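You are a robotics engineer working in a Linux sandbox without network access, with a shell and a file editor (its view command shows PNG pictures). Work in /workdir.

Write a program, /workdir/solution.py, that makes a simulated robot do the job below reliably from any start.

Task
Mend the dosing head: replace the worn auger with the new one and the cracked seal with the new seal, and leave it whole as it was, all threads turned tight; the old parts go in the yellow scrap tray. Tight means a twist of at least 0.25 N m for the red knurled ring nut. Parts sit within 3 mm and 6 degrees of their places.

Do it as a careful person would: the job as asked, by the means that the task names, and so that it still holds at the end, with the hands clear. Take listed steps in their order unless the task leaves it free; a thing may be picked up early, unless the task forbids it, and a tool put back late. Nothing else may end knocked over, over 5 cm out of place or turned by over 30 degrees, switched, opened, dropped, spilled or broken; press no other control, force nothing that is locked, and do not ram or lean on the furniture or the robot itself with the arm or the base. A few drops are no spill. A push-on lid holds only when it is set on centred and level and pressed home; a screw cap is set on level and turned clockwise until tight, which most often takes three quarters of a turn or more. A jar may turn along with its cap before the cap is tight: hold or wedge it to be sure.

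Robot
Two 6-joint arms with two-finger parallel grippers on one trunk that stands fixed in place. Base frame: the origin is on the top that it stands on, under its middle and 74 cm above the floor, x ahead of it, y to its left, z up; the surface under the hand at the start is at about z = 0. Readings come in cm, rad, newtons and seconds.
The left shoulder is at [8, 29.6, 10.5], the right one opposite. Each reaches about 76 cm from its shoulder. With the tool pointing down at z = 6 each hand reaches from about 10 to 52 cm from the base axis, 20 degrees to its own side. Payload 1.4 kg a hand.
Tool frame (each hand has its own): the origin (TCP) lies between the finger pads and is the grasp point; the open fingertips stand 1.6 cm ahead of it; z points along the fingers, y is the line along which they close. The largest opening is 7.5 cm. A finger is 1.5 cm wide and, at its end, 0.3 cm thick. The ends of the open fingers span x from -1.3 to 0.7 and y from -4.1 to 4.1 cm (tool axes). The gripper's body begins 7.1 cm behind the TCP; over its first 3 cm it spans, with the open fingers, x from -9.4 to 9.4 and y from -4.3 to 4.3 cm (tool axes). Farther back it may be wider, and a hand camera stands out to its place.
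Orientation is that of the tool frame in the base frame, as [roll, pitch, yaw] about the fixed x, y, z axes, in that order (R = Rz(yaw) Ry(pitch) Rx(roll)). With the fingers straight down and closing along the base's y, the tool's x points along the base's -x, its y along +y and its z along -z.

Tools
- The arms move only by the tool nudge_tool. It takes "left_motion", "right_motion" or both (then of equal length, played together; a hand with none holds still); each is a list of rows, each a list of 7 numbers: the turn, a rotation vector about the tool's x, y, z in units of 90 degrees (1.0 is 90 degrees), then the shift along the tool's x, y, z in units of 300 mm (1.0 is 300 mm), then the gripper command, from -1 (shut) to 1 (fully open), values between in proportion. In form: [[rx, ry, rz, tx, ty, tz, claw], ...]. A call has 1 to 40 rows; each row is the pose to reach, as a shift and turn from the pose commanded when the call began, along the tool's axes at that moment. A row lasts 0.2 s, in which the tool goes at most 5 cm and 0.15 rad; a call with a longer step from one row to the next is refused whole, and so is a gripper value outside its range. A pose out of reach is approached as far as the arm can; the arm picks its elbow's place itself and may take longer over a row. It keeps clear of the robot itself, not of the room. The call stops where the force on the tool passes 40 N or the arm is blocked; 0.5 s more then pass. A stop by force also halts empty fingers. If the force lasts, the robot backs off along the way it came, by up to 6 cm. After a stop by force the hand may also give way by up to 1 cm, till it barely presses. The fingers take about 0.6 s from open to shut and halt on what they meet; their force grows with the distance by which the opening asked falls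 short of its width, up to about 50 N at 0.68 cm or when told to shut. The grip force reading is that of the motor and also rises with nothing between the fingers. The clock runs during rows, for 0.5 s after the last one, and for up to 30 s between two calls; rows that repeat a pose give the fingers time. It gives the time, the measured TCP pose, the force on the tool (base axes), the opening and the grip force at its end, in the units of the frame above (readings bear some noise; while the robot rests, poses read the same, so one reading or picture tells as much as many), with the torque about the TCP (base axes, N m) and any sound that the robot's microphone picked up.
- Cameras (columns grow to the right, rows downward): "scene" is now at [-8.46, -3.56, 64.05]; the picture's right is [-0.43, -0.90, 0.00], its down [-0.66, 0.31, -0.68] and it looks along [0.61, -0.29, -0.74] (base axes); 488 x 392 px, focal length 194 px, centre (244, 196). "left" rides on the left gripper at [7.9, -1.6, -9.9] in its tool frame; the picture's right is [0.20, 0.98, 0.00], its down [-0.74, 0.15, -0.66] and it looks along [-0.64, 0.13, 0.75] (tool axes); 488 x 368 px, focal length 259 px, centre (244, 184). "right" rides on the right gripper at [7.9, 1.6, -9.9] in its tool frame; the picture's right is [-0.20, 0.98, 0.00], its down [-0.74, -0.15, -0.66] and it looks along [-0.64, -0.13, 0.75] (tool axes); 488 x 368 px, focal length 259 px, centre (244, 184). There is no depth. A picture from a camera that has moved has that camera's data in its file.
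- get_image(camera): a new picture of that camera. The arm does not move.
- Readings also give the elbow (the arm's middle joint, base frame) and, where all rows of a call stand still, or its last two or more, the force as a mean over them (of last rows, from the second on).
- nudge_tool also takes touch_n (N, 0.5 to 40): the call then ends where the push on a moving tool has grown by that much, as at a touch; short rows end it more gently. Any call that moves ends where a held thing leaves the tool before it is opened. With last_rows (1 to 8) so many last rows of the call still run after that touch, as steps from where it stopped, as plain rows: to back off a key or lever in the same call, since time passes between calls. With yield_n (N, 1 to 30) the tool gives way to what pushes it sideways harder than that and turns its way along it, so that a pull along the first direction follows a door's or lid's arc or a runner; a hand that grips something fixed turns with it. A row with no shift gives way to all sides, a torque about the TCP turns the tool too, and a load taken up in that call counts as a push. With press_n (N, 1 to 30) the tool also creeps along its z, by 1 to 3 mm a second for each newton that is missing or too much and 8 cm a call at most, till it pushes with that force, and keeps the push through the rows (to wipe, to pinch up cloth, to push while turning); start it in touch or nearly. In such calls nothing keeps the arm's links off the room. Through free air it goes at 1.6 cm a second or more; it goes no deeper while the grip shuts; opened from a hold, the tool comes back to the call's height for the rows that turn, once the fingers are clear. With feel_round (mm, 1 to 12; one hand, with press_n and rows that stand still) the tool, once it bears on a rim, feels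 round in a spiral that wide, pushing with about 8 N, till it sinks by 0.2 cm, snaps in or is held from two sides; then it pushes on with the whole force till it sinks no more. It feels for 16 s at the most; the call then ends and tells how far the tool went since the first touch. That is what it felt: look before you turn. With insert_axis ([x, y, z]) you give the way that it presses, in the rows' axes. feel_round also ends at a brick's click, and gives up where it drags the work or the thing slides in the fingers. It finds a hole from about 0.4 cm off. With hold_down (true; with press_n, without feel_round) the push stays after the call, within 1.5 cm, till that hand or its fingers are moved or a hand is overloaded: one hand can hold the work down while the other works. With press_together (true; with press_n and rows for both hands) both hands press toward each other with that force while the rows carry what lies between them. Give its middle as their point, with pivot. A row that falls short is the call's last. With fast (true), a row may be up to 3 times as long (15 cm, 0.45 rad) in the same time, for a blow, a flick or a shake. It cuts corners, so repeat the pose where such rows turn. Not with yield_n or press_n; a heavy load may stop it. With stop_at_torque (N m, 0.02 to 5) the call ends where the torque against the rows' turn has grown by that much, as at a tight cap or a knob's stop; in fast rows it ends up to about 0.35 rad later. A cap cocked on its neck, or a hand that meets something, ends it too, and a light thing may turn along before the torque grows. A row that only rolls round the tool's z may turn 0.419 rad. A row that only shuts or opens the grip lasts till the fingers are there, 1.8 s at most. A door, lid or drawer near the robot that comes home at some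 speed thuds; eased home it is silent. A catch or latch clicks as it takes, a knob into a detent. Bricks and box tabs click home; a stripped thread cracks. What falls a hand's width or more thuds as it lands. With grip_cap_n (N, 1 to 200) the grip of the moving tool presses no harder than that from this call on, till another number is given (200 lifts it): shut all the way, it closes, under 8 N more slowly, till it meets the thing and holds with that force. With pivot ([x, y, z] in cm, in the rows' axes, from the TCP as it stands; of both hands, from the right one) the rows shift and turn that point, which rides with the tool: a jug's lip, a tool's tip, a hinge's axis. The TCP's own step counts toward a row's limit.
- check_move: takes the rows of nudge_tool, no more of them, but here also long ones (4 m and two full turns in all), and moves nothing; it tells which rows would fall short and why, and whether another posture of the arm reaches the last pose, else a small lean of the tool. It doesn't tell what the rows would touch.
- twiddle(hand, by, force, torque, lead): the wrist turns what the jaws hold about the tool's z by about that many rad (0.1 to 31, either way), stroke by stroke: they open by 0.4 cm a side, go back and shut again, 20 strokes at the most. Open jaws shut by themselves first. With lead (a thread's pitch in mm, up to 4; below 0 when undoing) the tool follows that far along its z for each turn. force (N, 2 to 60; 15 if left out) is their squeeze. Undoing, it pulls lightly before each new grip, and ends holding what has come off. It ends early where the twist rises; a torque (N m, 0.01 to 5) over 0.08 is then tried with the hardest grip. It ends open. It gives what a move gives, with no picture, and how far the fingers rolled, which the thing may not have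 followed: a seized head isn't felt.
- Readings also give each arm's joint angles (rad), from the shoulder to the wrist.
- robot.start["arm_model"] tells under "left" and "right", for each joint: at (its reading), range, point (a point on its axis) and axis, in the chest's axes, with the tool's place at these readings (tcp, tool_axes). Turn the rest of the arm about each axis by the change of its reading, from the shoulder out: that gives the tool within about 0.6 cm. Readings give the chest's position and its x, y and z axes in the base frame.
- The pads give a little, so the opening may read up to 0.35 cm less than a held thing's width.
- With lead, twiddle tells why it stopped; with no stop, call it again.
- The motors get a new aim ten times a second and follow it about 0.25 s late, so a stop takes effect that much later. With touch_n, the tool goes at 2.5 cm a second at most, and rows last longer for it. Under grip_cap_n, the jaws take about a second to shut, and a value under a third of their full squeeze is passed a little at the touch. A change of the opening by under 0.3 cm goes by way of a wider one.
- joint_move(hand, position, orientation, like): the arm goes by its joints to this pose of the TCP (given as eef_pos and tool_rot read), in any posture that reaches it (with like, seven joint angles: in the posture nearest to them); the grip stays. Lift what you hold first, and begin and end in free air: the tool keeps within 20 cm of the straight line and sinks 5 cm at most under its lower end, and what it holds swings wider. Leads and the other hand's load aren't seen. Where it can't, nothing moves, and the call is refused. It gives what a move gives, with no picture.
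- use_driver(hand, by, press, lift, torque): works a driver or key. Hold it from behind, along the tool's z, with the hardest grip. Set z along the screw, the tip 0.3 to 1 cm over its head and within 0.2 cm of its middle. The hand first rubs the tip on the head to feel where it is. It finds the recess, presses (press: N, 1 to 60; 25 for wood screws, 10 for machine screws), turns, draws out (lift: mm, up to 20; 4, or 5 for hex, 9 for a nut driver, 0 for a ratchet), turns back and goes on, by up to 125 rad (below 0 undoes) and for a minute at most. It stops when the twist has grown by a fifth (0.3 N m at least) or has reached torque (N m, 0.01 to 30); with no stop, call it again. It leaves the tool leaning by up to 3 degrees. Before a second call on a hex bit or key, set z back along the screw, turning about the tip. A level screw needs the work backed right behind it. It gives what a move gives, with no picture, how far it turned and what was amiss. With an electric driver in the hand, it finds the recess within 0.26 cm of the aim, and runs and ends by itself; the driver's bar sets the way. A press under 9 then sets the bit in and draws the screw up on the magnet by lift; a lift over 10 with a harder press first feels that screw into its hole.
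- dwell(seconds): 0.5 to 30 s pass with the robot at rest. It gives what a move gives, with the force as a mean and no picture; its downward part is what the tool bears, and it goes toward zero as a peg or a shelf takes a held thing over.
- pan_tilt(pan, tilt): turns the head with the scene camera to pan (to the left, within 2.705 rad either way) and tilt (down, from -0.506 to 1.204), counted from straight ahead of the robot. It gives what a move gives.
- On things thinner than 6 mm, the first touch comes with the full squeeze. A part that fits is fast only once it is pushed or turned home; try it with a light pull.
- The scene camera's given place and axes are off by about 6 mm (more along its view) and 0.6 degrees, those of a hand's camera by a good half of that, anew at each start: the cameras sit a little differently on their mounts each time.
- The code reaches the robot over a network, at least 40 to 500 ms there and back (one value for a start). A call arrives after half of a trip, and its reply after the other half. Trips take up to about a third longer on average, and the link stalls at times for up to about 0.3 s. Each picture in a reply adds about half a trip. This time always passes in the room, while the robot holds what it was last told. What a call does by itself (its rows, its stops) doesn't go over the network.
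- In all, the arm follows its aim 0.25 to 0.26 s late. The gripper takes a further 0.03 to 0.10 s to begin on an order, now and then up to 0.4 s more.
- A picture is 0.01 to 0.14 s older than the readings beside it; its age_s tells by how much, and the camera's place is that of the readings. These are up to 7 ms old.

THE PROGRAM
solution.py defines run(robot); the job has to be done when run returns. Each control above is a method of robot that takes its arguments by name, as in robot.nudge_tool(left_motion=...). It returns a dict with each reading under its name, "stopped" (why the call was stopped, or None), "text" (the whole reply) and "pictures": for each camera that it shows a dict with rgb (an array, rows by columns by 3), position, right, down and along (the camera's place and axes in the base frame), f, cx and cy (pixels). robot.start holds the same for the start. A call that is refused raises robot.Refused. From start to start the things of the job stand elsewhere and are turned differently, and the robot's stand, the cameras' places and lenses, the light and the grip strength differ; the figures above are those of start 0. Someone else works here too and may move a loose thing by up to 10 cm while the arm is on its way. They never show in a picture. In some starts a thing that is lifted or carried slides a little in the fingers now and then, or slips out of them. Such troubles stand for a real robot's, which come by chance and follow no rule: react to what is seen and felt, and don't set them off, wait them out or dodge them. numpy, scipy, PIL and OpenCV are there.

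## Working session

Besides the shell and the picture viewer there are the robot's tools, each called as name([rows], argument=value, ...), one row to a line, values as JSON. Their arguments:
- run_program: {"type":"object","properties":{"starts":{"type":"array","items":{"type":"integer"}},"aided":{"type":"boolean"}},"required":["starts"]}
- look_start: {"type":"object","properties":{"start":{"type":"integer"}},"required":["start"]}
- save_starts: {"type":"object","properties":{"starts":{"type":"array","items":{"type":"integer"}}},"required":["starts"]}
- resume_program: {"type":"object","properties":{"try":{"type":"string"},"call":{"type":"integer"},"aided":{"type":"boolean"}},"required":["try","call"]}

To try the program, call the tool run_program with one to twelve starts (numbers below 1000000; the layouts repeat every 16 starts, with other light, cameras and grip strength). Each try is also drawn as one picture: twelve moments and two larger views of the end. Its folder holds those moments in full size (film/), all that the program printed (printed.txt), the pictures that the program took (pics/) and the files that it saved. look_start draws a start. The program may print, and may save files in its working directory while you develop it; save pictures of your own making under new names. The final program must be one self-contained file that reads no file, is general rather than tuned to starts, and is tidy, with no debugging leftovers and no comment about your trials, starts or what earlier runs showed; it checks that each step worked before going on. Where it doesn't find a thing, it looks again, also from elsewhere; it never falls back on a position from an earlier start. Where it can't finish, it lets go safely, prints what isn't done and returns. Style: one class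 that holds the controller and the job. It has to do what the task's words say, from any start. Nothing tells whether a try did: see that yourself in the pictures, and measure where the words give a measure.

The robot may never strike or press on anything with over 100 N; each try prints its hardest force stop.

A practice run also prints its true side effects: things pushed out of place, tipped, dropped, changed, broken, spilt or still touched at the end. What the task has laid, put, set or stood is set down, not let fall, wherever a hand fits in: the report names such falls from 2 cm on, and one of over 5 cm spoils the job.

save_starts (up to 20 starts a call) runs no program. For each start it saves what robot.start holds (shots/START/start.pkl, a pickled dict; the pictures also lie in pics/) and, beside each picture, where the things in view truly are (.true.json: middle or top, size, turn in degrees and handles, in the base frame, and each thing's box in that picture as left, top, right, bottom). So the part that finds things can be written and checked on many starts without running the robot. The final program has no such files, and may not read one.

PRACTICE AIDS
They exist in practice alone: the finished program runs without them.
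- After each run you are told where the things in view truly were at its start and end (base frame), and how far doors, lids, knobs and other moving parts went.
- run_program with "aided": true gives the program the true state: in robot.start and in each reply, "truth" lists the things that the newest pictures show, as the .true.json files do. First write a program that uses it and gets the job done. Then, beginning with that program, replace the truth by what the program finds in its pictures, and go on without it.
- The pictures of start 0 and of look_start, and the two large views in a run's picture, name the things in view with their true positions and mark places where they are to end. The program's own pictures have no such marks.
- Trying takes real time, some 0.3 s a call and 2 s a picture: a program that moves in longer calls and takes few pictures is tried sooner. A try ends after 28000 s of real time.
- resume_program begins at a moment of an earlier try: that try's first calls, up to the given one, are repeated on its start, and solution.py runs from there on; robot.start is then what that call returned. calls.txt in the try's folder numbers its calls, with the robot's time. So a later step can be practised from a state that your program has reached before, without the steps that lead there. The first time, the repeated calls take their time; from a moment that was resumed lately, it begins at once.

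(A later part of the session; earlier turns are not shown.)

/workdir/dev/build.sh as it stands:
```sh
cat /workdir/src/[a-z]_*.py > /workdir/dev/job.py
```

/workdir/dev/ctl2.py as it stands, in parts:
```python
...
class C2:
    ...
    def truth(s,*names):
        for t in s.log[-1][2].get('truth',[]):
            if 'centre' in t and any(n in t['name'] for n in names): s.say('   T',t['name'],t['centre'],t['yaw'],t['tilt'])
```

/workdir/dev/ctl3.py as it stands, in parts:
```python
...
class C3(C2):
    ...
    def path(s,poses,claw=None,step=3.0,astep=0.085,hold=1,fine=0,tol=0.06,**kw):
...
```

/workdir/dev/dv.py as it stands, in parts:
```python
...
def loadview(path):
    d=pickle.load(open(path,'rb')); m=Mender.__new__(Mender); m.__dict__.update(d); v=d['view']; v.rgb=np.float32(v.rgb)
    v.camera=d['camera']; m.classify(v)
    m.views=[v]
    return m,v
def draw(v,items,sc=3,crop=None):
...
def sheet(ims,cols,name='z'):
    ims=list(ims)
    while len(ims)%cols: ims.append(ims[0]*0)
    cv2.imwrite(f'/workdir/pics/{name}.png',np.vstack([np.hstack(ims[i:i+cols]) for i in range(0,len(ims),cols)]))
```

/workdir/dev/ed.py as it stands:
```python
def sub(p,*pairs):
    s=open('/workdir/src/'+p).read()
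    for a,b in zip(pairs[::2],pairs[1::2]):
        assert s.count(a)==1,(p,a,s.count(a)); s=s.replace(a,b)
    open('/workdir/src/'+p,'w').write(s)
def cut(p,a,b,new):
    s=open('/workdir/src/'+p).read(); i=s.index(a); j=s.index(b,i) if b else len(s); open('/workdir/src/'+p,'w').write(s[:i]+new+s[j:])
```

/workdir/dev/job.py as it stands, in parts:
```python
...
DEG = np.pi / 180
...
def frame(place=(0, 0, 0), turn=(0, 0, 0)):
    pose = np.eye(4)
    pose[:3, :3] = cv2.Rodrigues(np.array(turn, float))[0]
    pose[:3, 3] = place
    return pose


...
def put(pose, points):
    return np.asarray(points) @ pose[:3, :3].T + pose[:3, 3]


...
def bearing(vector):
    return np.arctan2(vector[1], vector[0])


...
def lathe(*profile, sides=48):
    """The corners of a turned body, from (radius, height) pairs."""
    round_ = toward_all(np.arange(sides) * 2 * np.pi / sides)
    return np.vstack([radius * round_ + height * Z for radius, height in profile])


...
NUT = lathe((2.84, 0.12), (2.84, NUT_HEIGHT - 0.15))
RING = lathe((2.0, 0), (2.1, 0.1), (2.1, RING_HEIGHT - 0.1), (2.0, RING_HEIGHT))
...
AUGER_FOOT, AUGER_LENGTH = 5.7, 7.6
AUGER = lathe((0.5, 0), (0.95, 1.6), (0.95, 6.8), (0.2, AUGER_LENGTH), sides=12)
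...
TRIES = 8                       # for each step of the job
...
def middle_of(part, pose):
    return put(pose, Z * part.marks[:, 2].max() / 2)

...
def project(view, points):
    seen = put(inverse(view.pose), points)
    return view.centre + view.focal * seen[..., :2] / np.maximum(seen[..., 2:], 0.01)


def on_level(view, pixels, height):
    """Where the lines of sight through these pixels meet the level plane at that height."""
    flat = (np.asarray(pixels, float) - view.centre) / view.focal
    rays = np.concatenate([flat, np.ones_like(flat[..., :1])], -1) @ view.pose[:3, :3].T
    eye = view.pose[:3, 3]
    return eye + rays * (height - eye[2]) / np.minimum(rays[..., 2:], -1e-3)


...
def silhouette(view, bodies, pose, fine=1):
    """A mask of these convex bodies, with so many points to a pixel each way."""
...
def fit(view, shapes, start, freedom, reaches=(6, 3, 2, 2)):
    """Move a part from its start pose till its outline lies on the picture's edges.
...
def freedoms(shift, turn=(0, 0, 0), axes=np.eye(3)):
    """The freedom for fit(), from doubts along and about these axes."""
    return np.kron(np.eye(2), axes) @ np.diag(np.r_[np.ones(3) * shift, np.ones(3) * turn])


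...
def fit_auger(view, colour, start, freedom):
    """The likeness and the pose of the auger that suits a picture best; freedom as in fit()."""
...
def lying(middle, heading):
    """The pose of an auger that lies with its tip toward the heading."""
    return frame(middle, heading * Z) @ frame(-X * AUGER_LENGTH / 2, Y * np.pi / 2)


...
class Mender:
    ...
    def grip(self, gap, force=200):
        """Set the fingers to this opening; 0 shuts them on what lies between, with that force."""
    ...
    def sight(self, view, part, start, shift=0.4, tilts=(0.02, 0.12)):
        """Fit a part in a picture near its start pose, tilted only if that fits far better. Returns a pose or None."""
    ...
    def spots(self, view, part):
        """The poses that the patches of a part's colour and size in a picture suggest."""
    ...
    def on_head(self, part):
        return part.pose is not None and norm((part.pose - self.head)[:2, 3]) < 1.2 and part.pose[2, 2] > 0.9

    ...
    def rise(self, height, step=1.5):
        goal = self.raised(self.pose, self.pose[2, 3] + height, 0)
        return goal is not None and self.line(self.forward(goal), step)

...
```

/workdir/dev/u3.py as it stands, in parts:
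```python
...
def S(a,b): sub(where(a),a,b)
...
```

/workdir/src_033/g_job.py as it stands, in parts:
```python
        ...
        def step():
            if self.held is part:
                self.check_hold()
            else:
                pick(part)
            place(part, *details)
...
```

```bash
cd /workdir; cut -c1-200 runs/043_start65/dev.txt | grep -v "^.* fine " | head -120
```

```text
15 24s head <31.75 -20.43 0.00|z 0.00 0.00 1.00|x@-45>
15 24s SAVED 1
19 33s sight_plate -> <31.57 -20.51 0.24|z 0.00 0.00 1.00|x@-45>
83 129s grip <31.72 -20.55 12.88|z 0.47 0.18 -0.86|x@-160> F [1.77 1.35 1.17] T [-0.05, 0.04, -0.04] gap 2.65
86 135s SETBACK Setback the tube has slipped out of the fingers ['pick_tube', 'draw_off', 'line', 'through', 'track', 'track', 'play', 'play', 'check_fingers']
92 143s sight_plate -> <31.58 -20.56 0.24|z 0.00 0.00 1.00|x@-45>
112 176s grip <31.59 -20.44 12.91|z 0.47 0.17 -0.86|x@-160> F [-0.2  -0.77  3.14] T [-0.01, 0.2, 0.06] gap 2.6
115 180s hold True <4.19 -0.00 7.23|z -0.51 0.00 -0.86|x@-111> -> <4.14 0.01 7.23|z -0.51 0.00 -0.86|x@-111>
116 184s INJECTED DROP tube <29.08 -35.76 21.33|z 0.48 -0.10 -0.87|x@166> F [ 0.8 -0.7 -0.6] T [-0.04, 0.06, 0.05] gap 2.6
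117 186s SETBACK Setback the tube has slipped out of the fingers ['park_tube', 'travel', 'travel', 'track', 'check_fingers']
120 190s locate tube [ 29.98 -35.89   1.62]
122 194s     T dosing tube [31.7, -35.5, 3.6] -77.0 0
122 194s found [ 29.55 -35.53   1.83]
126 200s grip <29.45 -35.55 5.99|z 0.48 -0.11 -0.87|x@167> F [-0.49  0.    2.22] T [0.1, 0.11, -0.03] gap 2.65
129 204s hold True <3.97 -0.00 7.15|z -0.50 0.00 -0.87|x@165> -> <3.84 -0.03 7.16|z -0.50 -0.00 -0.87|x@165>
134 213s touch 3 [0.19 0.06 0.25] F [-1.7  0.8  5.7] T [0.15, 0.24, -0.07]
134 213s let go tube <28.96 -35.82 5.97|z 0.50 -0.13 -0.86|x@166> F [-1.7  0.8  5.7] T [0.15, 0.24, -0.07] gap 2.65
137 216s SAVED 2
141 225s grip <31.77 -20.30 12.13|z 0.73 0.27 -0.63|x@-159> F [ 1.13 -0.42  1.48] T [-0.02, 0.06, 0.02] gap 1.79
145 233s INJECTED DROP worn auger <18.33 -0.88 10.97|z -0.08 -0.08 -0.99|x@-135> F [ 0.2 -0.3  0.6] T [-0.02, 0.03, 0.03] gap 1.79
146 235s SETBACK Setback the worn auger has slipped out of the fingers ['carry', 'scrap', 'travel', 'travel', 'track', 'check_fingers']
149 239s locate worn auger [16.83 -2.52  0.95]
151 243s     T worn auger [18.0, -4.2, 1.4] -49.0 90
151 243s found [16.99 -3.7   1.  ]
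151 243s roomiest -> (3.20, <16.45 -4.10 1.71|z -0.14 -0.10 -0.98|x@-144>)
156 254s touch 1 [-0.13 -0.02  0.84] F [ 1.5 -1.   5.7] T [-0.01, 0.01, 0.02]
158 256s grip <15.52 -5.01 2.59|z -0.15 -0.10 -0.98|x@-144> F [0.78 0.46 2.95] T [-0.01, 0.01, 0.02] gap 1.83
159 257s SETBACK Setback the worn auger has slipped out of the fingers ['carry', 'pick_auger', 'lift', 'rise', 'line', 'through', 'track', 'track', 'play', 'play', 'check_fingers']
161 259s STOP [15.54 -5.03  5.41] [ 0.17 -0.12  0.23] stopped in row 1 (right hand): the held thing left the tool; the commanded pose is now the measured one
164 263s locate worn auger [16.19 -4.51  0.95]
166 265s     T worn auger [18.6, -4.1, 1.4] -55.0 90
166 265s found [16.91 -4.32  1.12]
166 265s roomiest -> (3.20, <16.35 -4.69 1.84|z -0.14 -0.10 -0.98|x@-146>)
171 273s touch 1 [-0.   -0.07  0.77] F [0.7 1.4 4.5] T [-0.02, 0.02, -0.03]
173 275s grip <16.26 -4.99 2.58|z -0.16 -0.09 -0.98|x@-146> F [0.6  0.56 3.64] T [-0.01, -0.02, -0.02] gap 1.79
175 277s hold True <2.90 0.00 1.28|z -0.98 0.00 -0.18|x@-177> -> <2.91 0.04 1.32|z -0.98 -0.00 -0.18|x@-177>
181 290s touch 2 [-0.09 -0.13  0.61] F [0.8 1.1 6.2] T [0.1, -0.21, -0.01]
181 290s let go worn auger <16.15 -4.00 3.31|z -0.24 -0.25 -0.94|x@-134> F [0.8 1.1 6.2] T [0.1, -0.21, -0.01] gap 1.79
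185 293s in_tray worn auger -> True
185 293s SAVED 3
186 295s locate brass ring [ 31.75 -20.43   6.4 ]
188 298s found [ 31.7  -20.65   6.59]
188 298s roomiest -> (5.60, <31.85 -20.60 8.04|z 0.00 0.00 -1.00|x@-160>)
192 304s grip <31.66 -20.45 8.32|z 0.00 0.00 -1.00|x@-160> F [0.34 0.13 2.82] T [0.0, 0.0, 0.03] gap 3.98
194 306s hold True <0.04 0.00 1.96|z 0.02 0.00 -1.00|x@-115> -> <0.11 -0.00 1.97|z 0.02 0.00 -1.00|x@-115>
196 310s SETBACK Setback the brass ring has slipped out of the fingers ['park_ring', 'set_down', 'travel', 'travel', 'track', 'track', 'play', 'play', 'check_fingers']
199 314s locate brass ring [ 27.54 -40.83   0.4 ]
203 321s found [ 31.69 -32.09   0.17]
203 321s roomiest -> (5.66, <31.47 -32.45 1.68|z 0.10 0.14 -0.98|x@-125>)
205 324s SETBACK Setback the brass ring is no longer where it was ['pick_ring', 'close_on']
208 328s locate brass ring [ 31.69 -32.09   0.17]
239 389s SETBACK Setback the brass ring was not found ['pick_ring', 'locate', 'locate']
242 393s locate brass ring [ 31.69 -32.09   0.17]
244 395s found [ 31.64 -32.61   0.67]
244 395s roomiest -> (5.67, <31.55 -32.84 2.18|z 0.00 0.00 -1.00|x@-142>)
246 399s SETBACK Setback the brass ring is no longer where it was ['pick_ring', 'close_on']
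249 404s locate brass ring [ 31.64 -32.61   0.67]
251 406s found [ 31.34 -32.32   1.33]
251 406s roomiest -> (5.67, <31.19 -32.48 2.77|z 0.00 0.00 -1.00|x@-111>)
253 411s SETBACK Setback the brass ring is no longer where it was ['pick_ring', 'close_on']
256 415s locate brass ring [ 31.34 -32.32   1.33]
258 421s found [ 31.14 -32.76   1.73]
258 421s roomiest -> (5.67, <30.90 -32.92 3.35|z 0.00 0.00 -1.00|x@-97>)
266 438s touch 5 [-0.08 -0.05 -1.31] F [0.3 0.5 1.2] T [-0.05, 0.04, -0.01]
267 439s grip <31.24 -32.62 2.33|z 0.01 0.00 -1.00|x@-97> F [0.09 0.18 2.58] T [0.01, 0.03, -0.04] gap 0.76
267 439s SETBACK Setback the fingers did not get hold of the brass ring ['pick_ring', 'close_on']
270 443s locate brass ring [ 31.39 -32.45   2.06]
272 449s found [ 31.18 -32.09   2.13]
272 449s roomiest -> (5.66, <30.86 -31.93 3.74|z 0.00 0.00 -1.00|x@-125>)
280 462s touch 5 [-0.    0.01 -1.21] F [-0.8 -0.2  1.2] T [0.01, 0.02, -0.01]
281 464s grip <31.16 -31.78 2.36|z 0.00 -0.00 -1.00|x@-125> F [ 0.12 -0.39  1.81] T [0.03, 0.02, 0.0] gap 0.79
281 464s SETBACK Setback the fingers did not get hold of the brass ring ['pick_ring', 'close_on']
284 468s locate brass ring [ 31.46 -31.96   2.  ]
286 471s found [ 31.37 -31.81   1.71]
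286 471s roomiest -> (5.66, <31.18 -31.51 3.30|z 0.00 0.00 -1.00|x@-154>)
295 484s touch 6 [-0.06  0.02 -1.32] F [0.  0.3 1.2] T [0.01, 0.06, 0.07]
297 486s grip <31.21 -31.45 2.02|z -0.01 -0.00 -1.00|x@-154> F [-0.25 -0.26  1.84] T [0.01, -0.01, -0.02] gap 0.79
297 486s SETBACK Setback the fingers did not get hold of the brass ring ['pick_ring', 'close_on']
298 491s SAVED 5
```

View /workdir/runs/043_start65/film.png

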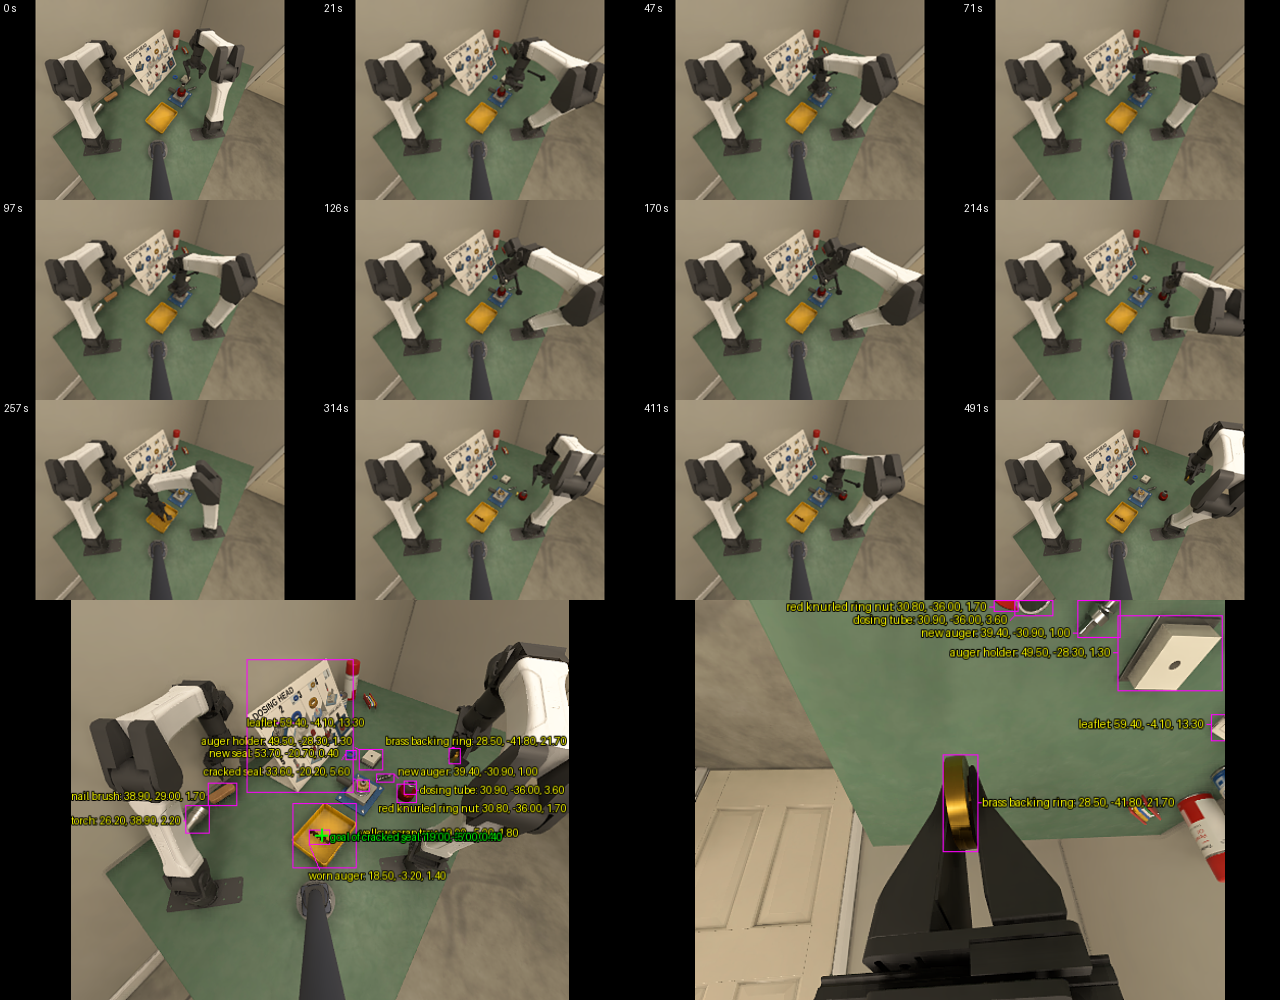

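```bash
cd /workdir; grep -A3 -B4 "new seal is no longer" runs/043_start73/dev.txt | cut -c1-200; grep -E "worn auger" runs/043_start73/dev.txt runs/043_start74/dev.txt -h| grep -v locate | cut -c1-120; cd dev; cat > u4.py <<'E'
from dv import *
import sys
def show(run,items,cols=6,size=260):
    ims=[]
    for n,name in items:
        m,v=loadview(f'../runs/{run}/view{n:03d}.pkl'); part=getattr(m,name); p=part.pose
        ims.append(cv2.resize(draw(v,[([part.marks],p,(0,0,255))],sc=2,crop=(middle_of(part,p),110)),(size,size)))
    return ims
if __name__=='__main__':
    ims=[]
    for a in sys.argv[1:]:
        run,name,ns=a.split(':'); ims+=show(run,[(int(n),name) for n in ns.split(',')])
    sheet(ims,6)
E
ls ../runs/043_start73/view*.pkl | sed 's/.*view//;s/.pkl//' | tr '\n' ' '; echo; ls ../runs/043_start74/view*.pkl | sed 's/.*view//;s/.pkl//' | tr '\n' ' '
```

```text
229 370s locate new seal None
231 375s     T new seal [56.3, -35.6, 0.4] 76.0 0
231 375s found [ 56.78 -35.52   0.78]
231 375s roomiest -> (5.59, <56.50 -35.49 2.14|z 0.34 -0.04 -0.94|x@174>)
233 378s SETBACK Setback the new seal is no longer where it was ['pick_ring', 'close_on']
236 382s locate new seal [ 56.78 -35.52   0.78]
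240 387s     T new seal [49.5, -39.7, 0.4] 78.0 0
240 387s found [ 49.97 -39.81   0.86]
127 210s INJECTED DROP worn auger <18.36 -0.57 9.31|z -0.09 -0.11 -0.99|x@-135> F [0.  0.5 0. ] T [-0.02, 0.0, 0.03] gap
128 213s SETBACK Setback the worn auger has slipped out of the fingers ['carry', 'scrap', 'travel', 'travel', 'track', '
133 221s     T worn auger [15.5, -2.9, 1.4] -43.0 90
136 227s SETBACK Setback the worn auger is no longer where it was ['carry', 'pick_auger', 'close_on']
141 233s     T worn auger [15.5, -2.9, 1.4] -43.0 90
144 238s SETBACK Setback the worn auger is no longer where it was ['carry', 'pick_auger', 'close_on']
149 244s     T worn auger [15.5, -2.9, 1.4] -43.0 90
152 250s SETBACK Setback the worn auger is no longer where it was ['carry', 'pick_auger', 'close_on']
157 258s     T worn auger [15.5, -2.9, 1.4] -43.0 90
160 264s SETBACK Setback the worn auger is no longer where it was ['carry', 'pick_auger', 'close_on']
165 270s     T worn auger [15.5, -2.9, 1.4] -43.0 90
168 275s SETBACK Setback the worn auger is no longer where it was ['carry', 'pick_auger', 'close_on']
172 281s     T worn auger [15.5, -2.9, 1.4] -43.0 90
172 281s in_tray worn auger -> True
113 185s INJECTED DROP worn auger <17.38 0.38 15.16|z -0.04 0.05 -1.00|x@-133> F [-1.8 -3.4 -2.4] T [0.04, -0.05, 0.03] 
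114 187s SETBACK Setback the worn auger has slipped out of the fingers ['carry', 'scrap', 'travel', 'travel', 'track', '
142 246s     T worn auger [13.5, 0.4, 1.4] 135.0 90
151 260s     T worn auger [13.5, 0.4, 1.4] 135.0 90
162 276s     T worn auger [13.8, 0.0, 1.4] 136.0 90
170 293s SETBACK Setback the fingers did not get hold of the worn auger ['carry', 'pick_auger', 'close_on']
175 300s     T worn auger [14.5, -0.6, 1.3] 143.0 90
178 307s SETBACK Setback the worn auger is no longer where it was ['carry', 'pick_auger', 'close_on']
183 313s     T worn auger [14.5, -0.6, 1.3] 143.0 90
193 333s SETBACK Setback the fingers did not get hold of the worn auger ['carry', 'pick_auger', 'close_on']
197 338s     T worn auger [15.4, -1.5, 1.3] -37.0 90
197 338s in_tray worn auger -> True
001 003 005 007 009 011 013 015 019 092 097 104 106 111 126 133 136 141 144 149 152 157 160 165 168 172 175 177 182 192 194 199 200 207 209 218 220 222 228 231 233 238 240 242 251 253 264 267 269 279 281 293 296 299 309 320 323 331 334 350 353 355 361 369 386 391 400 402 466 
001 003 005 007 009 011 013 015 019 078 083 090 092 097 112 119 121 123 125 127 129 130 132 134 136 138 140 142 147 149 151 154 162 165 175 178 183 186 197 200 202 207 217 219 224 225 232 234 243 245 247 253 256 258 268 270 281 284 286 296 298 308 311 314 325 335 338 347 350 370 373 375 380 387 389 391 393 395 397 399 401 402 404 406 408 410 412 417 419 421 423 425 427 429 430 432 434 436 438 440 445 447 449 451 453 455 457 458 460 462 464 466 468 473 475 477 479 481 483 485 486 488 490 492 494 496 501 503 505 507 509 511 513 514 516 518 520 522 524 529 531 533 535 537 539 541 542 544 546 548 550 552 557 559 561 563 565 567 569 570 572 574 576 578 580 
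```

```bash
cd /workdir/dev; python u4.py 043_start73:worn:133,136,141,144,152,160 043_start74:worn:119,151,154,165,178,186 043_start65:brass:203,205,244,246,253,260
```

```text
(no output)
```

View /workdir/pics/z.png

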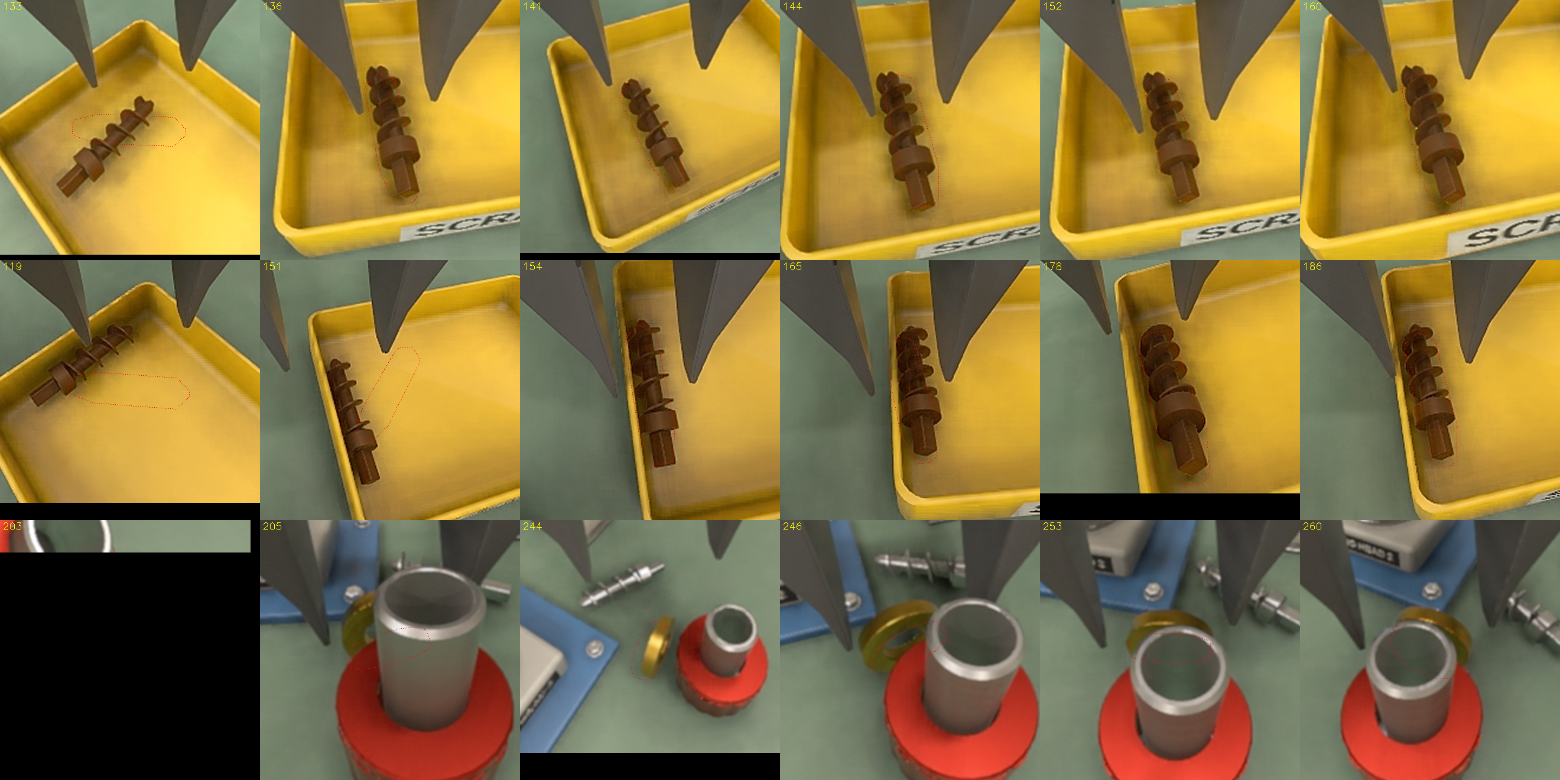

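```bash
cd /workdir/dev; cat > u5.py <<'E'
from dv import *
ims=[]
for run,n in [('043_start73',133),('043_start73',136),('043_start73',141),('043_start73',144),('043_start73',152),('043_start74',119),('043_start74',154),('043_start74',178)]:
    m,v=loadview(f'../runs/{run}/view{n:03d}.pkl'); part=m.worn; part.marks=part.hull=AUGER
    t=v.truth.get('worn auger'); start=part.pose
    if n in(133,119): start=lying(np.array(t['centre'])+(m.head[:3,3]-[33.6,-20.2,0]),t['yaw']*DEG+np.pi/2)
    middle, heading = put(start, Z * AUGER_LENGTH / 2), bearing(start[:3, 2])
    out=[]
    for h in (1.1,1.45):
        middle[2]=h
        sc,p=max((fit_auger(v,'rust',lying(middle,heading+f),freedoms((0.5,0.5,0.15),0.12)[:,[0,1,2,5]]) for f in (0,np.pi)),key=lambda s:s[0])
        out.append((round(sc,2),middle_of(part,p)))
    print(n,t['centre'],m.head[:3,3],out)
    a=draw(v,[([AUGER],p,(0,0,255))],sc=2,crop=(middle_of(part,p),110))
    v.rgb=np.dstack([v.masks['rust']*255.,(v.ground|v.tray)*255.,v.open*100.]); b=draw(v,[([AUGER],p,(0,0,255))],sc=2,crop=(middle_of(part,p),110))
    ims+=[cv2.resize(i,(260,260)) for i in (a,b)]
sheet(ims,6)
E
python u5.py
```

```text
133 [15.5, -2.9, 1.4] [ 34.14 -20.16   0.  ] [(np.float32(0.88), array([15.91, -2.85,  1.17])), (np.float32(0.89), array([15.95, -2.88,  1.34]))]
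136 [15.5, -2.9, 1.4] [ 34.14 -20.16   0.  ] [(np.float32(0.53), array([16.11, -2.81,  1.22])), (np.float32(0.54), array([15.98, -2.87,  1.49]))]
141 [15.5, -2.9, 1.4] [ 34.14 -20.16   0.  ] [(np.float32(0.65), array([16.49, -2.84,  1.17])), (np.float32(0.66), array([16.44, -2.89,  1.34]))]
144 [15.5, -2.9, 1.4] [ 34.14 -20.16   0.  ] [(np.float32(0.55), array([16.13, -2.7 ,  1.1 ])), (np.float32(0.55), array([15.89, -2.8 ,  1.63]))]
152 [15.5, -2.9, 1.4] [ 34.14 -20.16   0.  ] [(np.float32(0.5), array([16.2 , -2.67,  1.1 ])), (np.float32(0.52), array([16.05, -2.76,  1.47]))]
119 [13.5, 0.4, 1.4] [ 33.25 -20.06   0.  ] [(np.float32(0.52), array([12.85,  0.57,  1.12])), (np.float32(0.53), array([12.94,  0.48,  1.41]))]
154 [13.5, 0.4, 1.4] [ 33.25 -20.06   0.  ] [(np.float32(0.86), array([12.98,  0.05,  1.19])), (np.float32(0.86), array([13.  ,  0.08,  1.58]))]
178 [14.5, -0.6, 1.3] [ 33.25 -20.06   0.  ] [(np.float32(0.51), array([14.06, -0.63,  1.2 ])), (np.float32(0.52), array([14.03, -0.65,  1.3 ]))]
```

View /workdir/pics/z.png

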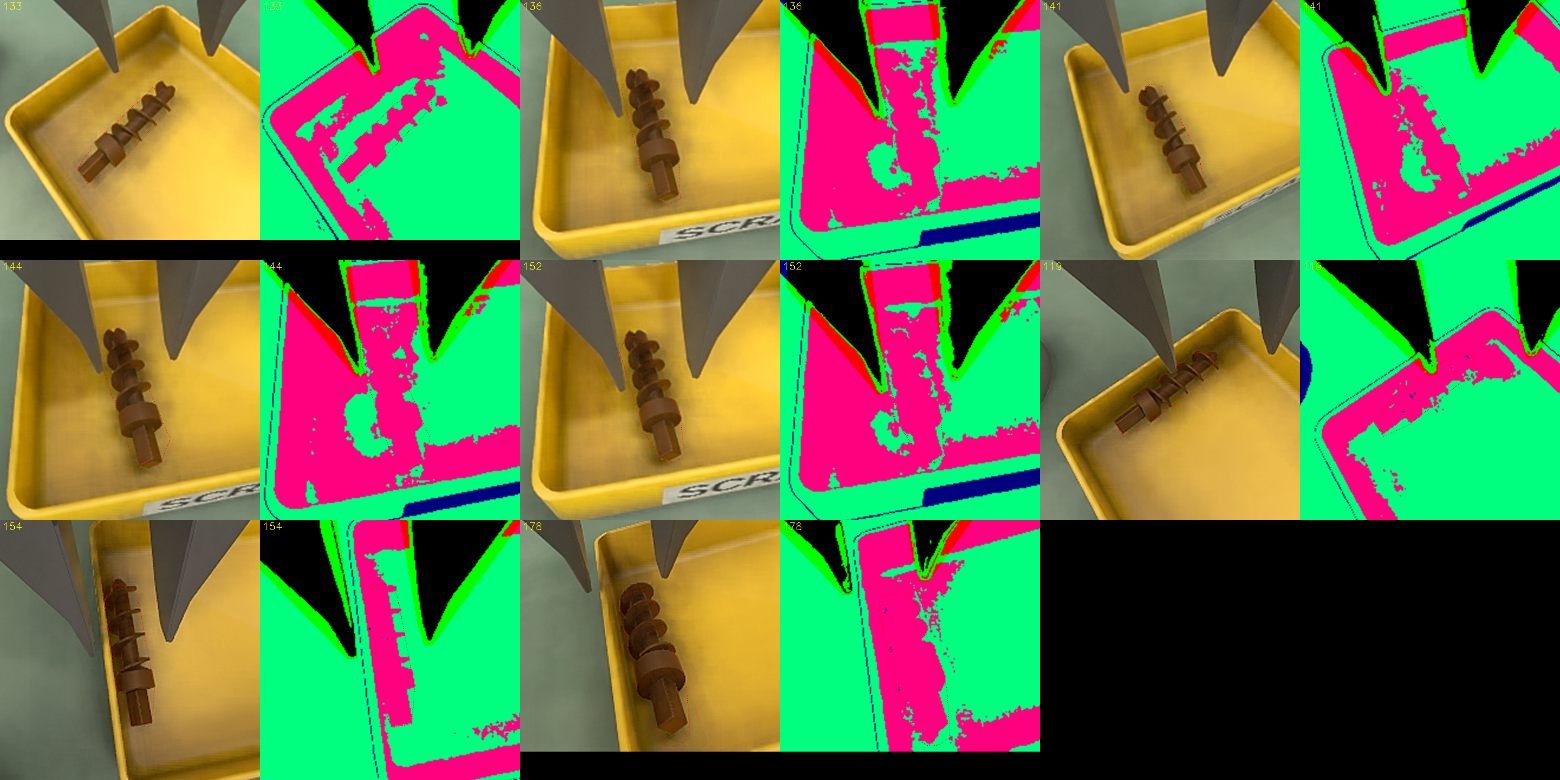

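```bash
cd /workdir/dev; cat > u6.py <<'E'
from dv import *
import re
rows=[]
for d in sorted(glob.glob('../runs/0[34]*_start*')):
    if not os.path.exists(d+'/dev.txt'): continue
    ns=[int(l.split()[0]) for l in open(d+'/dev.txt') if 'in_tray worn' in l]
    for n in ns[:1]:
        f=f'{d}/view{n:03d}.pkl'
        if not os.path.exists(f): continue
        m,v=loadview(f); part=m.worn; part.marks=part.hull=AUGER
        p=m.sight(v,part,part.pose)
        if p is None: print(d,'none'); continue
        G=cv2.GaussianBlur(v.rgb,(0,0),0.7)[...,1]; tab=np.median(G[v.masks['table']])
        core=silhouette(v,[lathe((0.3,0.2),(0.3,7))],p)>0
        full=cv2.dilate(silhouette(v,[AUGER],p),np.ones((7,7)))>0
        near=cv2.dilate(silhouette(v,[AUGER],p),np.ones((61,61)))>0
        tr=v.masks['rust']&~full&near&v.open
        print(d[-13:],'tab %.0f'%tab,'auger',np.percentile(G[core&v.open]/tab,[10,50,90,98]),'tray',tr.sum(),np.percentile(G[tr]/tab,[1,10,50]) if tr.sum()>20 else '')
E
python u6.py 2>&1 | tail -40
```

```text
s/037_start26 tab 110 auger [0.25 0.37 0.45 0.48] tray 2239 [0.94 1.01 1.07]
s/037_start45 tab 104 auger [0.24 0.34 0.43 0.48] tray 818 [0.84 0.9  1.  ]
s/037_start48 tab 109 auger [0.29 0.43 0.52 0.58] tray 1312 [0.7  0.74 0.87]
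s/041_start51 tab 85 auger [0.21 0.31 0.41 0.45] tray 1734 [0.55 0.66 0.84]
s/041_start52 tab 109 auger [0.24 0.36 0.5  0.55] tray 1088 [0.78 0.85 1.04]
s/041_start53 tab 101 auger [0.2  0.32 0.43 0.48] tray 1610 [0.54 0.74 0.97]
s/041_start54 tab 91 auger [0.21 0.29 0.45 0.49] tray 1901 [0.43 0.5  0.62]
s/041_start55 tab 87 auger [0.24 0.35 0.45 0.5 ] tray 1525 [0.54 0.62 0.88]
s/041_start56 tab 104 auger [0.23 0.36 0.46 0.5 ] tray 1340 [0.49 0.56 0.74]
../runs/042_start59 none
../runs/042_start61 none
../runs/042_start63 none
s/043_start65 tab 115 auger [0.19 0.27 0.42 0.44] tray 986 [0.71 0.79 0.88]
s/043_start73 tab 134 auger [0.22 0.3  0.42 0.46] tray 3308 [0.41 0.59 0.86]
s/043_start74 tab 104 auger [0.17 0.32 0.43 0.48] tray 1413 [0.29 0.48 0.72]
```

```bash
cd /workdir/dev; cat > u7.py <<'E'
from u3 import S
S("import itertools\n","import contextlib\nimport itertools\n")
S('''        """Try a step till it works; after a setback the hand first gets into free air.

        A picture that holds nothing to fit ends in a ValueError or an IndexError.
        """
        for self.setbacks in range(TRIES):
            try:
                if self.setbacks:
                    if self.held is None:
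                        self.grip(self.gap + 1.4)
                    self.rise(3)
                step(*details)
                return True
            except (Setback, self.robot.Refused, ValueError, IndexError) as trouble:
                print(f"Trying to {name}: {trouble}")
        return False
''','''        """Try a step till it works; after each setback the hand gets into free air.

        A picture that holds nothing to fit ends in a ValueError or an IndexError.
        """
        troubles = Setback, self.robot.Refused, ValueError, IndexError
        for self.setbacks in range(TRIES):
            try:
                step(*details)
                return True
            except troubles as trouble:
                print(f"Trying to {name}: {trouble}")
            with contextlib.suppress(*troubles):
                if self.held is None:
                    self.grip(self.gap + 1.4)
                self.rise(3)
        return False
''')
S("(part.fell and self.setbacks < TRIES - 2)","(part.fell and self.setbacks < TRIES / 2)")
S('''        view.tray = (view.masks["yellow"] | view.masks["tan"]) & ~view.masks["rust"]       # tan where shaded
        view.ground |= view.tray & ~view.masks["tan"]
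        view.light = np.log(view.rgb.mean(2) + 6)
''','''        # In shade the tray has the tint of the cracked seal or of the worn auger, but it is lighter than the auger.
        view.tray = view.masks["yellow"] | view.masks["tan"] | view.masks["rust"]
        view.masks["rust"] &= view.rgb[..., 1] < 0.6 * np.median(np.r_[view.rgb[view.masks["table"], 1], 100])
        view.tray &= ~view.masks["rust"]
        view.ground |= view.tray & ~view.masks["tan"]
        view.light = np.log(view.rgb.mean(2) + 6)
''')
S('''def lying(middle, heading):
    """The pose of an auger that lies with its tip toward the heading."""
    return frame(middle, heading * Z) @ frame(-X * AUGER_LENGTH / 2, Y * np.pi / 2)
''','''def lying(middle, heading, length=AUGER_LENGTH):
    """The pose of a part that lies on its side, with its top toward the heading."""
    return frame(middle, heading * Z) @ frame(-X * length / 2, Y * np.pi / 2)
''')
S('''        fits = [fit(view, shapes, start, freedoms(shift, (tilt, tilt, 0), start[:3, :3]), (12, 6, 3, 2, 2))
                for tilt in tilts]
        seen = fits[np.argmax([seen.share - 2.5 * tilt for seen, tilt in zip(fits, tilts)])]
        return seen.pose if seen.points > 25 and seen.share > 0.3 else None
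''','''        trials = [(start, tilt) for tilt in tilts]
        if part.fell and not self.on_head(part):
            middle = on_level(view, project(view, middle_of(part, start)), part.marks[:, 0].max())
            trials += [(lying(middle, heading * DEG, part.marks[:, 2].max()), 0.2) for heading in range(0, 180, 30)]
        usual, *unusual = (fit(view, shapes, pose, freedoms(shift, (tilt, tilt, 0), pose[:3, :3]), (12, 6, 3, 2, 2))
                           for pose, tilt in trials)
        seen = max([usual] + unusual, key=lambda seen: seen.share + 0.25 * (seen is usual))
        return seen.pose if seen.points > 25 and seen.share > 0.3 else None
''')
S('''        """Fit a part in a picture near its start pose, tilted only if that fits far better. Returns a pose or None."""
''','''        """Fit a part in a picture near its start pose. Returns its pose, or None.

        It counts as tilted, or after a fall as lying on its side, only if that fits far better.
        """
''')
E
python u7.py; sh build.sh; awk 'length>120' job.py; cat > u8.py <<'E'
from dv import *
ims=[]
for run,name,ns in [('043_start65','brass',(203,205,244,246,251,253,258,260,272,286)),('043_start74','tube',(387,389,391,393)),('043_start75','tube',range(100,135))]:
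  for n in ns:
    f=f'../runs/{run}/view{n:03d}.pkl'
    if not os.path.exists(f): continue
    m,v=loadview(f); part=getattr(m,name); part.marks=RING if name=='brass' else NUT; part.fell=True
    t=[t for k,t in v.truth.items() if ('brass' if name=='brass' else 'nut') in k]
    sp=m.spots(v,part)
    if not sp: print(run,n,'no spots',t and t[0]['centre']); continue
    p=m.sight(v,part,sp[0],(0.6,0.6,0.2))
    print(run,n,None if p is None else (middle_of(part,p),p[:3,2]),t and (t[0]['centre'],t[0]['tilt']))
    if p is None: p=sp[0]
    ims.append(cv2.resize(draw(v,[([part.marks],p,(0,255,255))],sc=2,crop=(middle_of(part,p),110)),(260,260)))
sheet(ims[:18],6)
E
python u8.py
```

```text
043_start65 203 (array([ 31.27, -32.48,   1.97]), array([0.61, 0.79, 0.02])) ([33.1, -32.2, 2.1], 90)
043_start65 205 None ([33.1, -32.2, 2.1], 90)
043_start65 244 (array([ 31.25, -32.61,   1.66]), array([0.62, 0.78, 0.02])) ([33.1, -32.2, 2.1], 90)
043_start65 246 (array([ 31.15, -32.58,   2.33]), array([ 0.65,  0.76, -0.08])) ([33.1, -32.2, 2.1], 90)
043_start65 251 (array([ 31.15, -32.47,   1.91]), array([0.62, 0.79, 0.02])) ([33.1, -32.2, 2.1], 90)
043_start65 253 None ([33.1, -32.2, 2.1], 90)
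043_start65 258 (array([ 31.13, -32.76,   1.71]), array([ 0.64,  0.77, -0.04])) ([33.1, -32.2, 2.1], 90)
043_start65 260 (array([ 31.85, -31.59,   1.22]), array([0.65, 0.74, 0.14])) ([33.1, -32.2, 2.1], 90)
043_start65 272 (array([ 31.21, -32.07,   2.1 ]), array([-0.99,  0.13,  0.03])) ([33.3, -31.7, 2.1], 90)
043_start65 286 (array([ 31.34, -31.82,   1.75]), array([-0.8,  0.6, -0. ])) ([33.2, -31.4, 2.1], 90)
043_start74 387 (array([ 24.94, -28.05,   1.79]), array([ 0.99, -0.13, -0.08])) ([25.1, -28.7, 3.0], 101)
043_start74 389 (array([ 24.6 , -28.73,   3.22]), array([ 0.97, -0.22,  0.11])) ([25.1, -28.7, 3.0], 101)
043_start74 391 (array([ 24.69, -28.97,   3.47]), array([-0.94,  0.26, -0.22])) ([25.1, -28.7, 3.0], 101)
043_start74 393 no spots [25.1, -28.7, 3.0]
043_start75 100 (array([ 34.35, -32.69,   3.07]), array([ 0.9 ,  0.42, -0.11])) ([35.5, -32.5, 2.8], 90)
043_start75 102 None ([35.5, -32.5, 2.8], 90)
043_start75 103 None ([35.5, -32.5, 2.8], 90)
043_start75 105 no spots [35.5, -32.5, 2.8]
043_start75 107 no spots [35.5, -32.5, 2.8]
043_start75 109 no spots [35.5, -32.5, 2.8]
043_start75 111 no spots [35.5, -32.5, 2.8]
043_start75 113 (array([ 34.08, -32.58,   3.39]), array([ 0.88,  0.48, -0.02])) ([35.5, -32.5, 2.8], 90)
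043_start75 118 (array([ 34.33, -32.46,   3.11]), array([ 0.87,  0.49, -0.05])) ([35.5, -32.5, 2.8], 90)
043_start75 120 (array([ 34.23, -32.22,   3.35]), array([ 0.88,  0.47, -0.12])) ([35.5, -32.5, 2.8], 90)
043_start75 122 (array([ 34.31, -32.25,   3.51]), array([0.86, 0.52, 0.  ])) ([35.5, -32.5, 2.8], 90)
043_start75 124 (array([ 34.36, -32.7 ,   3.01]), array([ 0.87,  0.49, -0.06])) ([35.5, -32.5, 2.8], 90)
043_start75 126 no spots [35.5, -32.5, 2.8]
043_start75 128 no spots [35.5, -32.5, 2.8]
043_start75 130 (array([ 34.36, -32.69,   3.08]), array([ 0.9 ,  0.43, -0.1 ])) ([35.5, -32.5, 2.8], 90)
043_start75 132 None ([35.5, -32.5, 2.8], 90)
043_start75 133 None ([35.5, -32.5, 2.8], 90)
```

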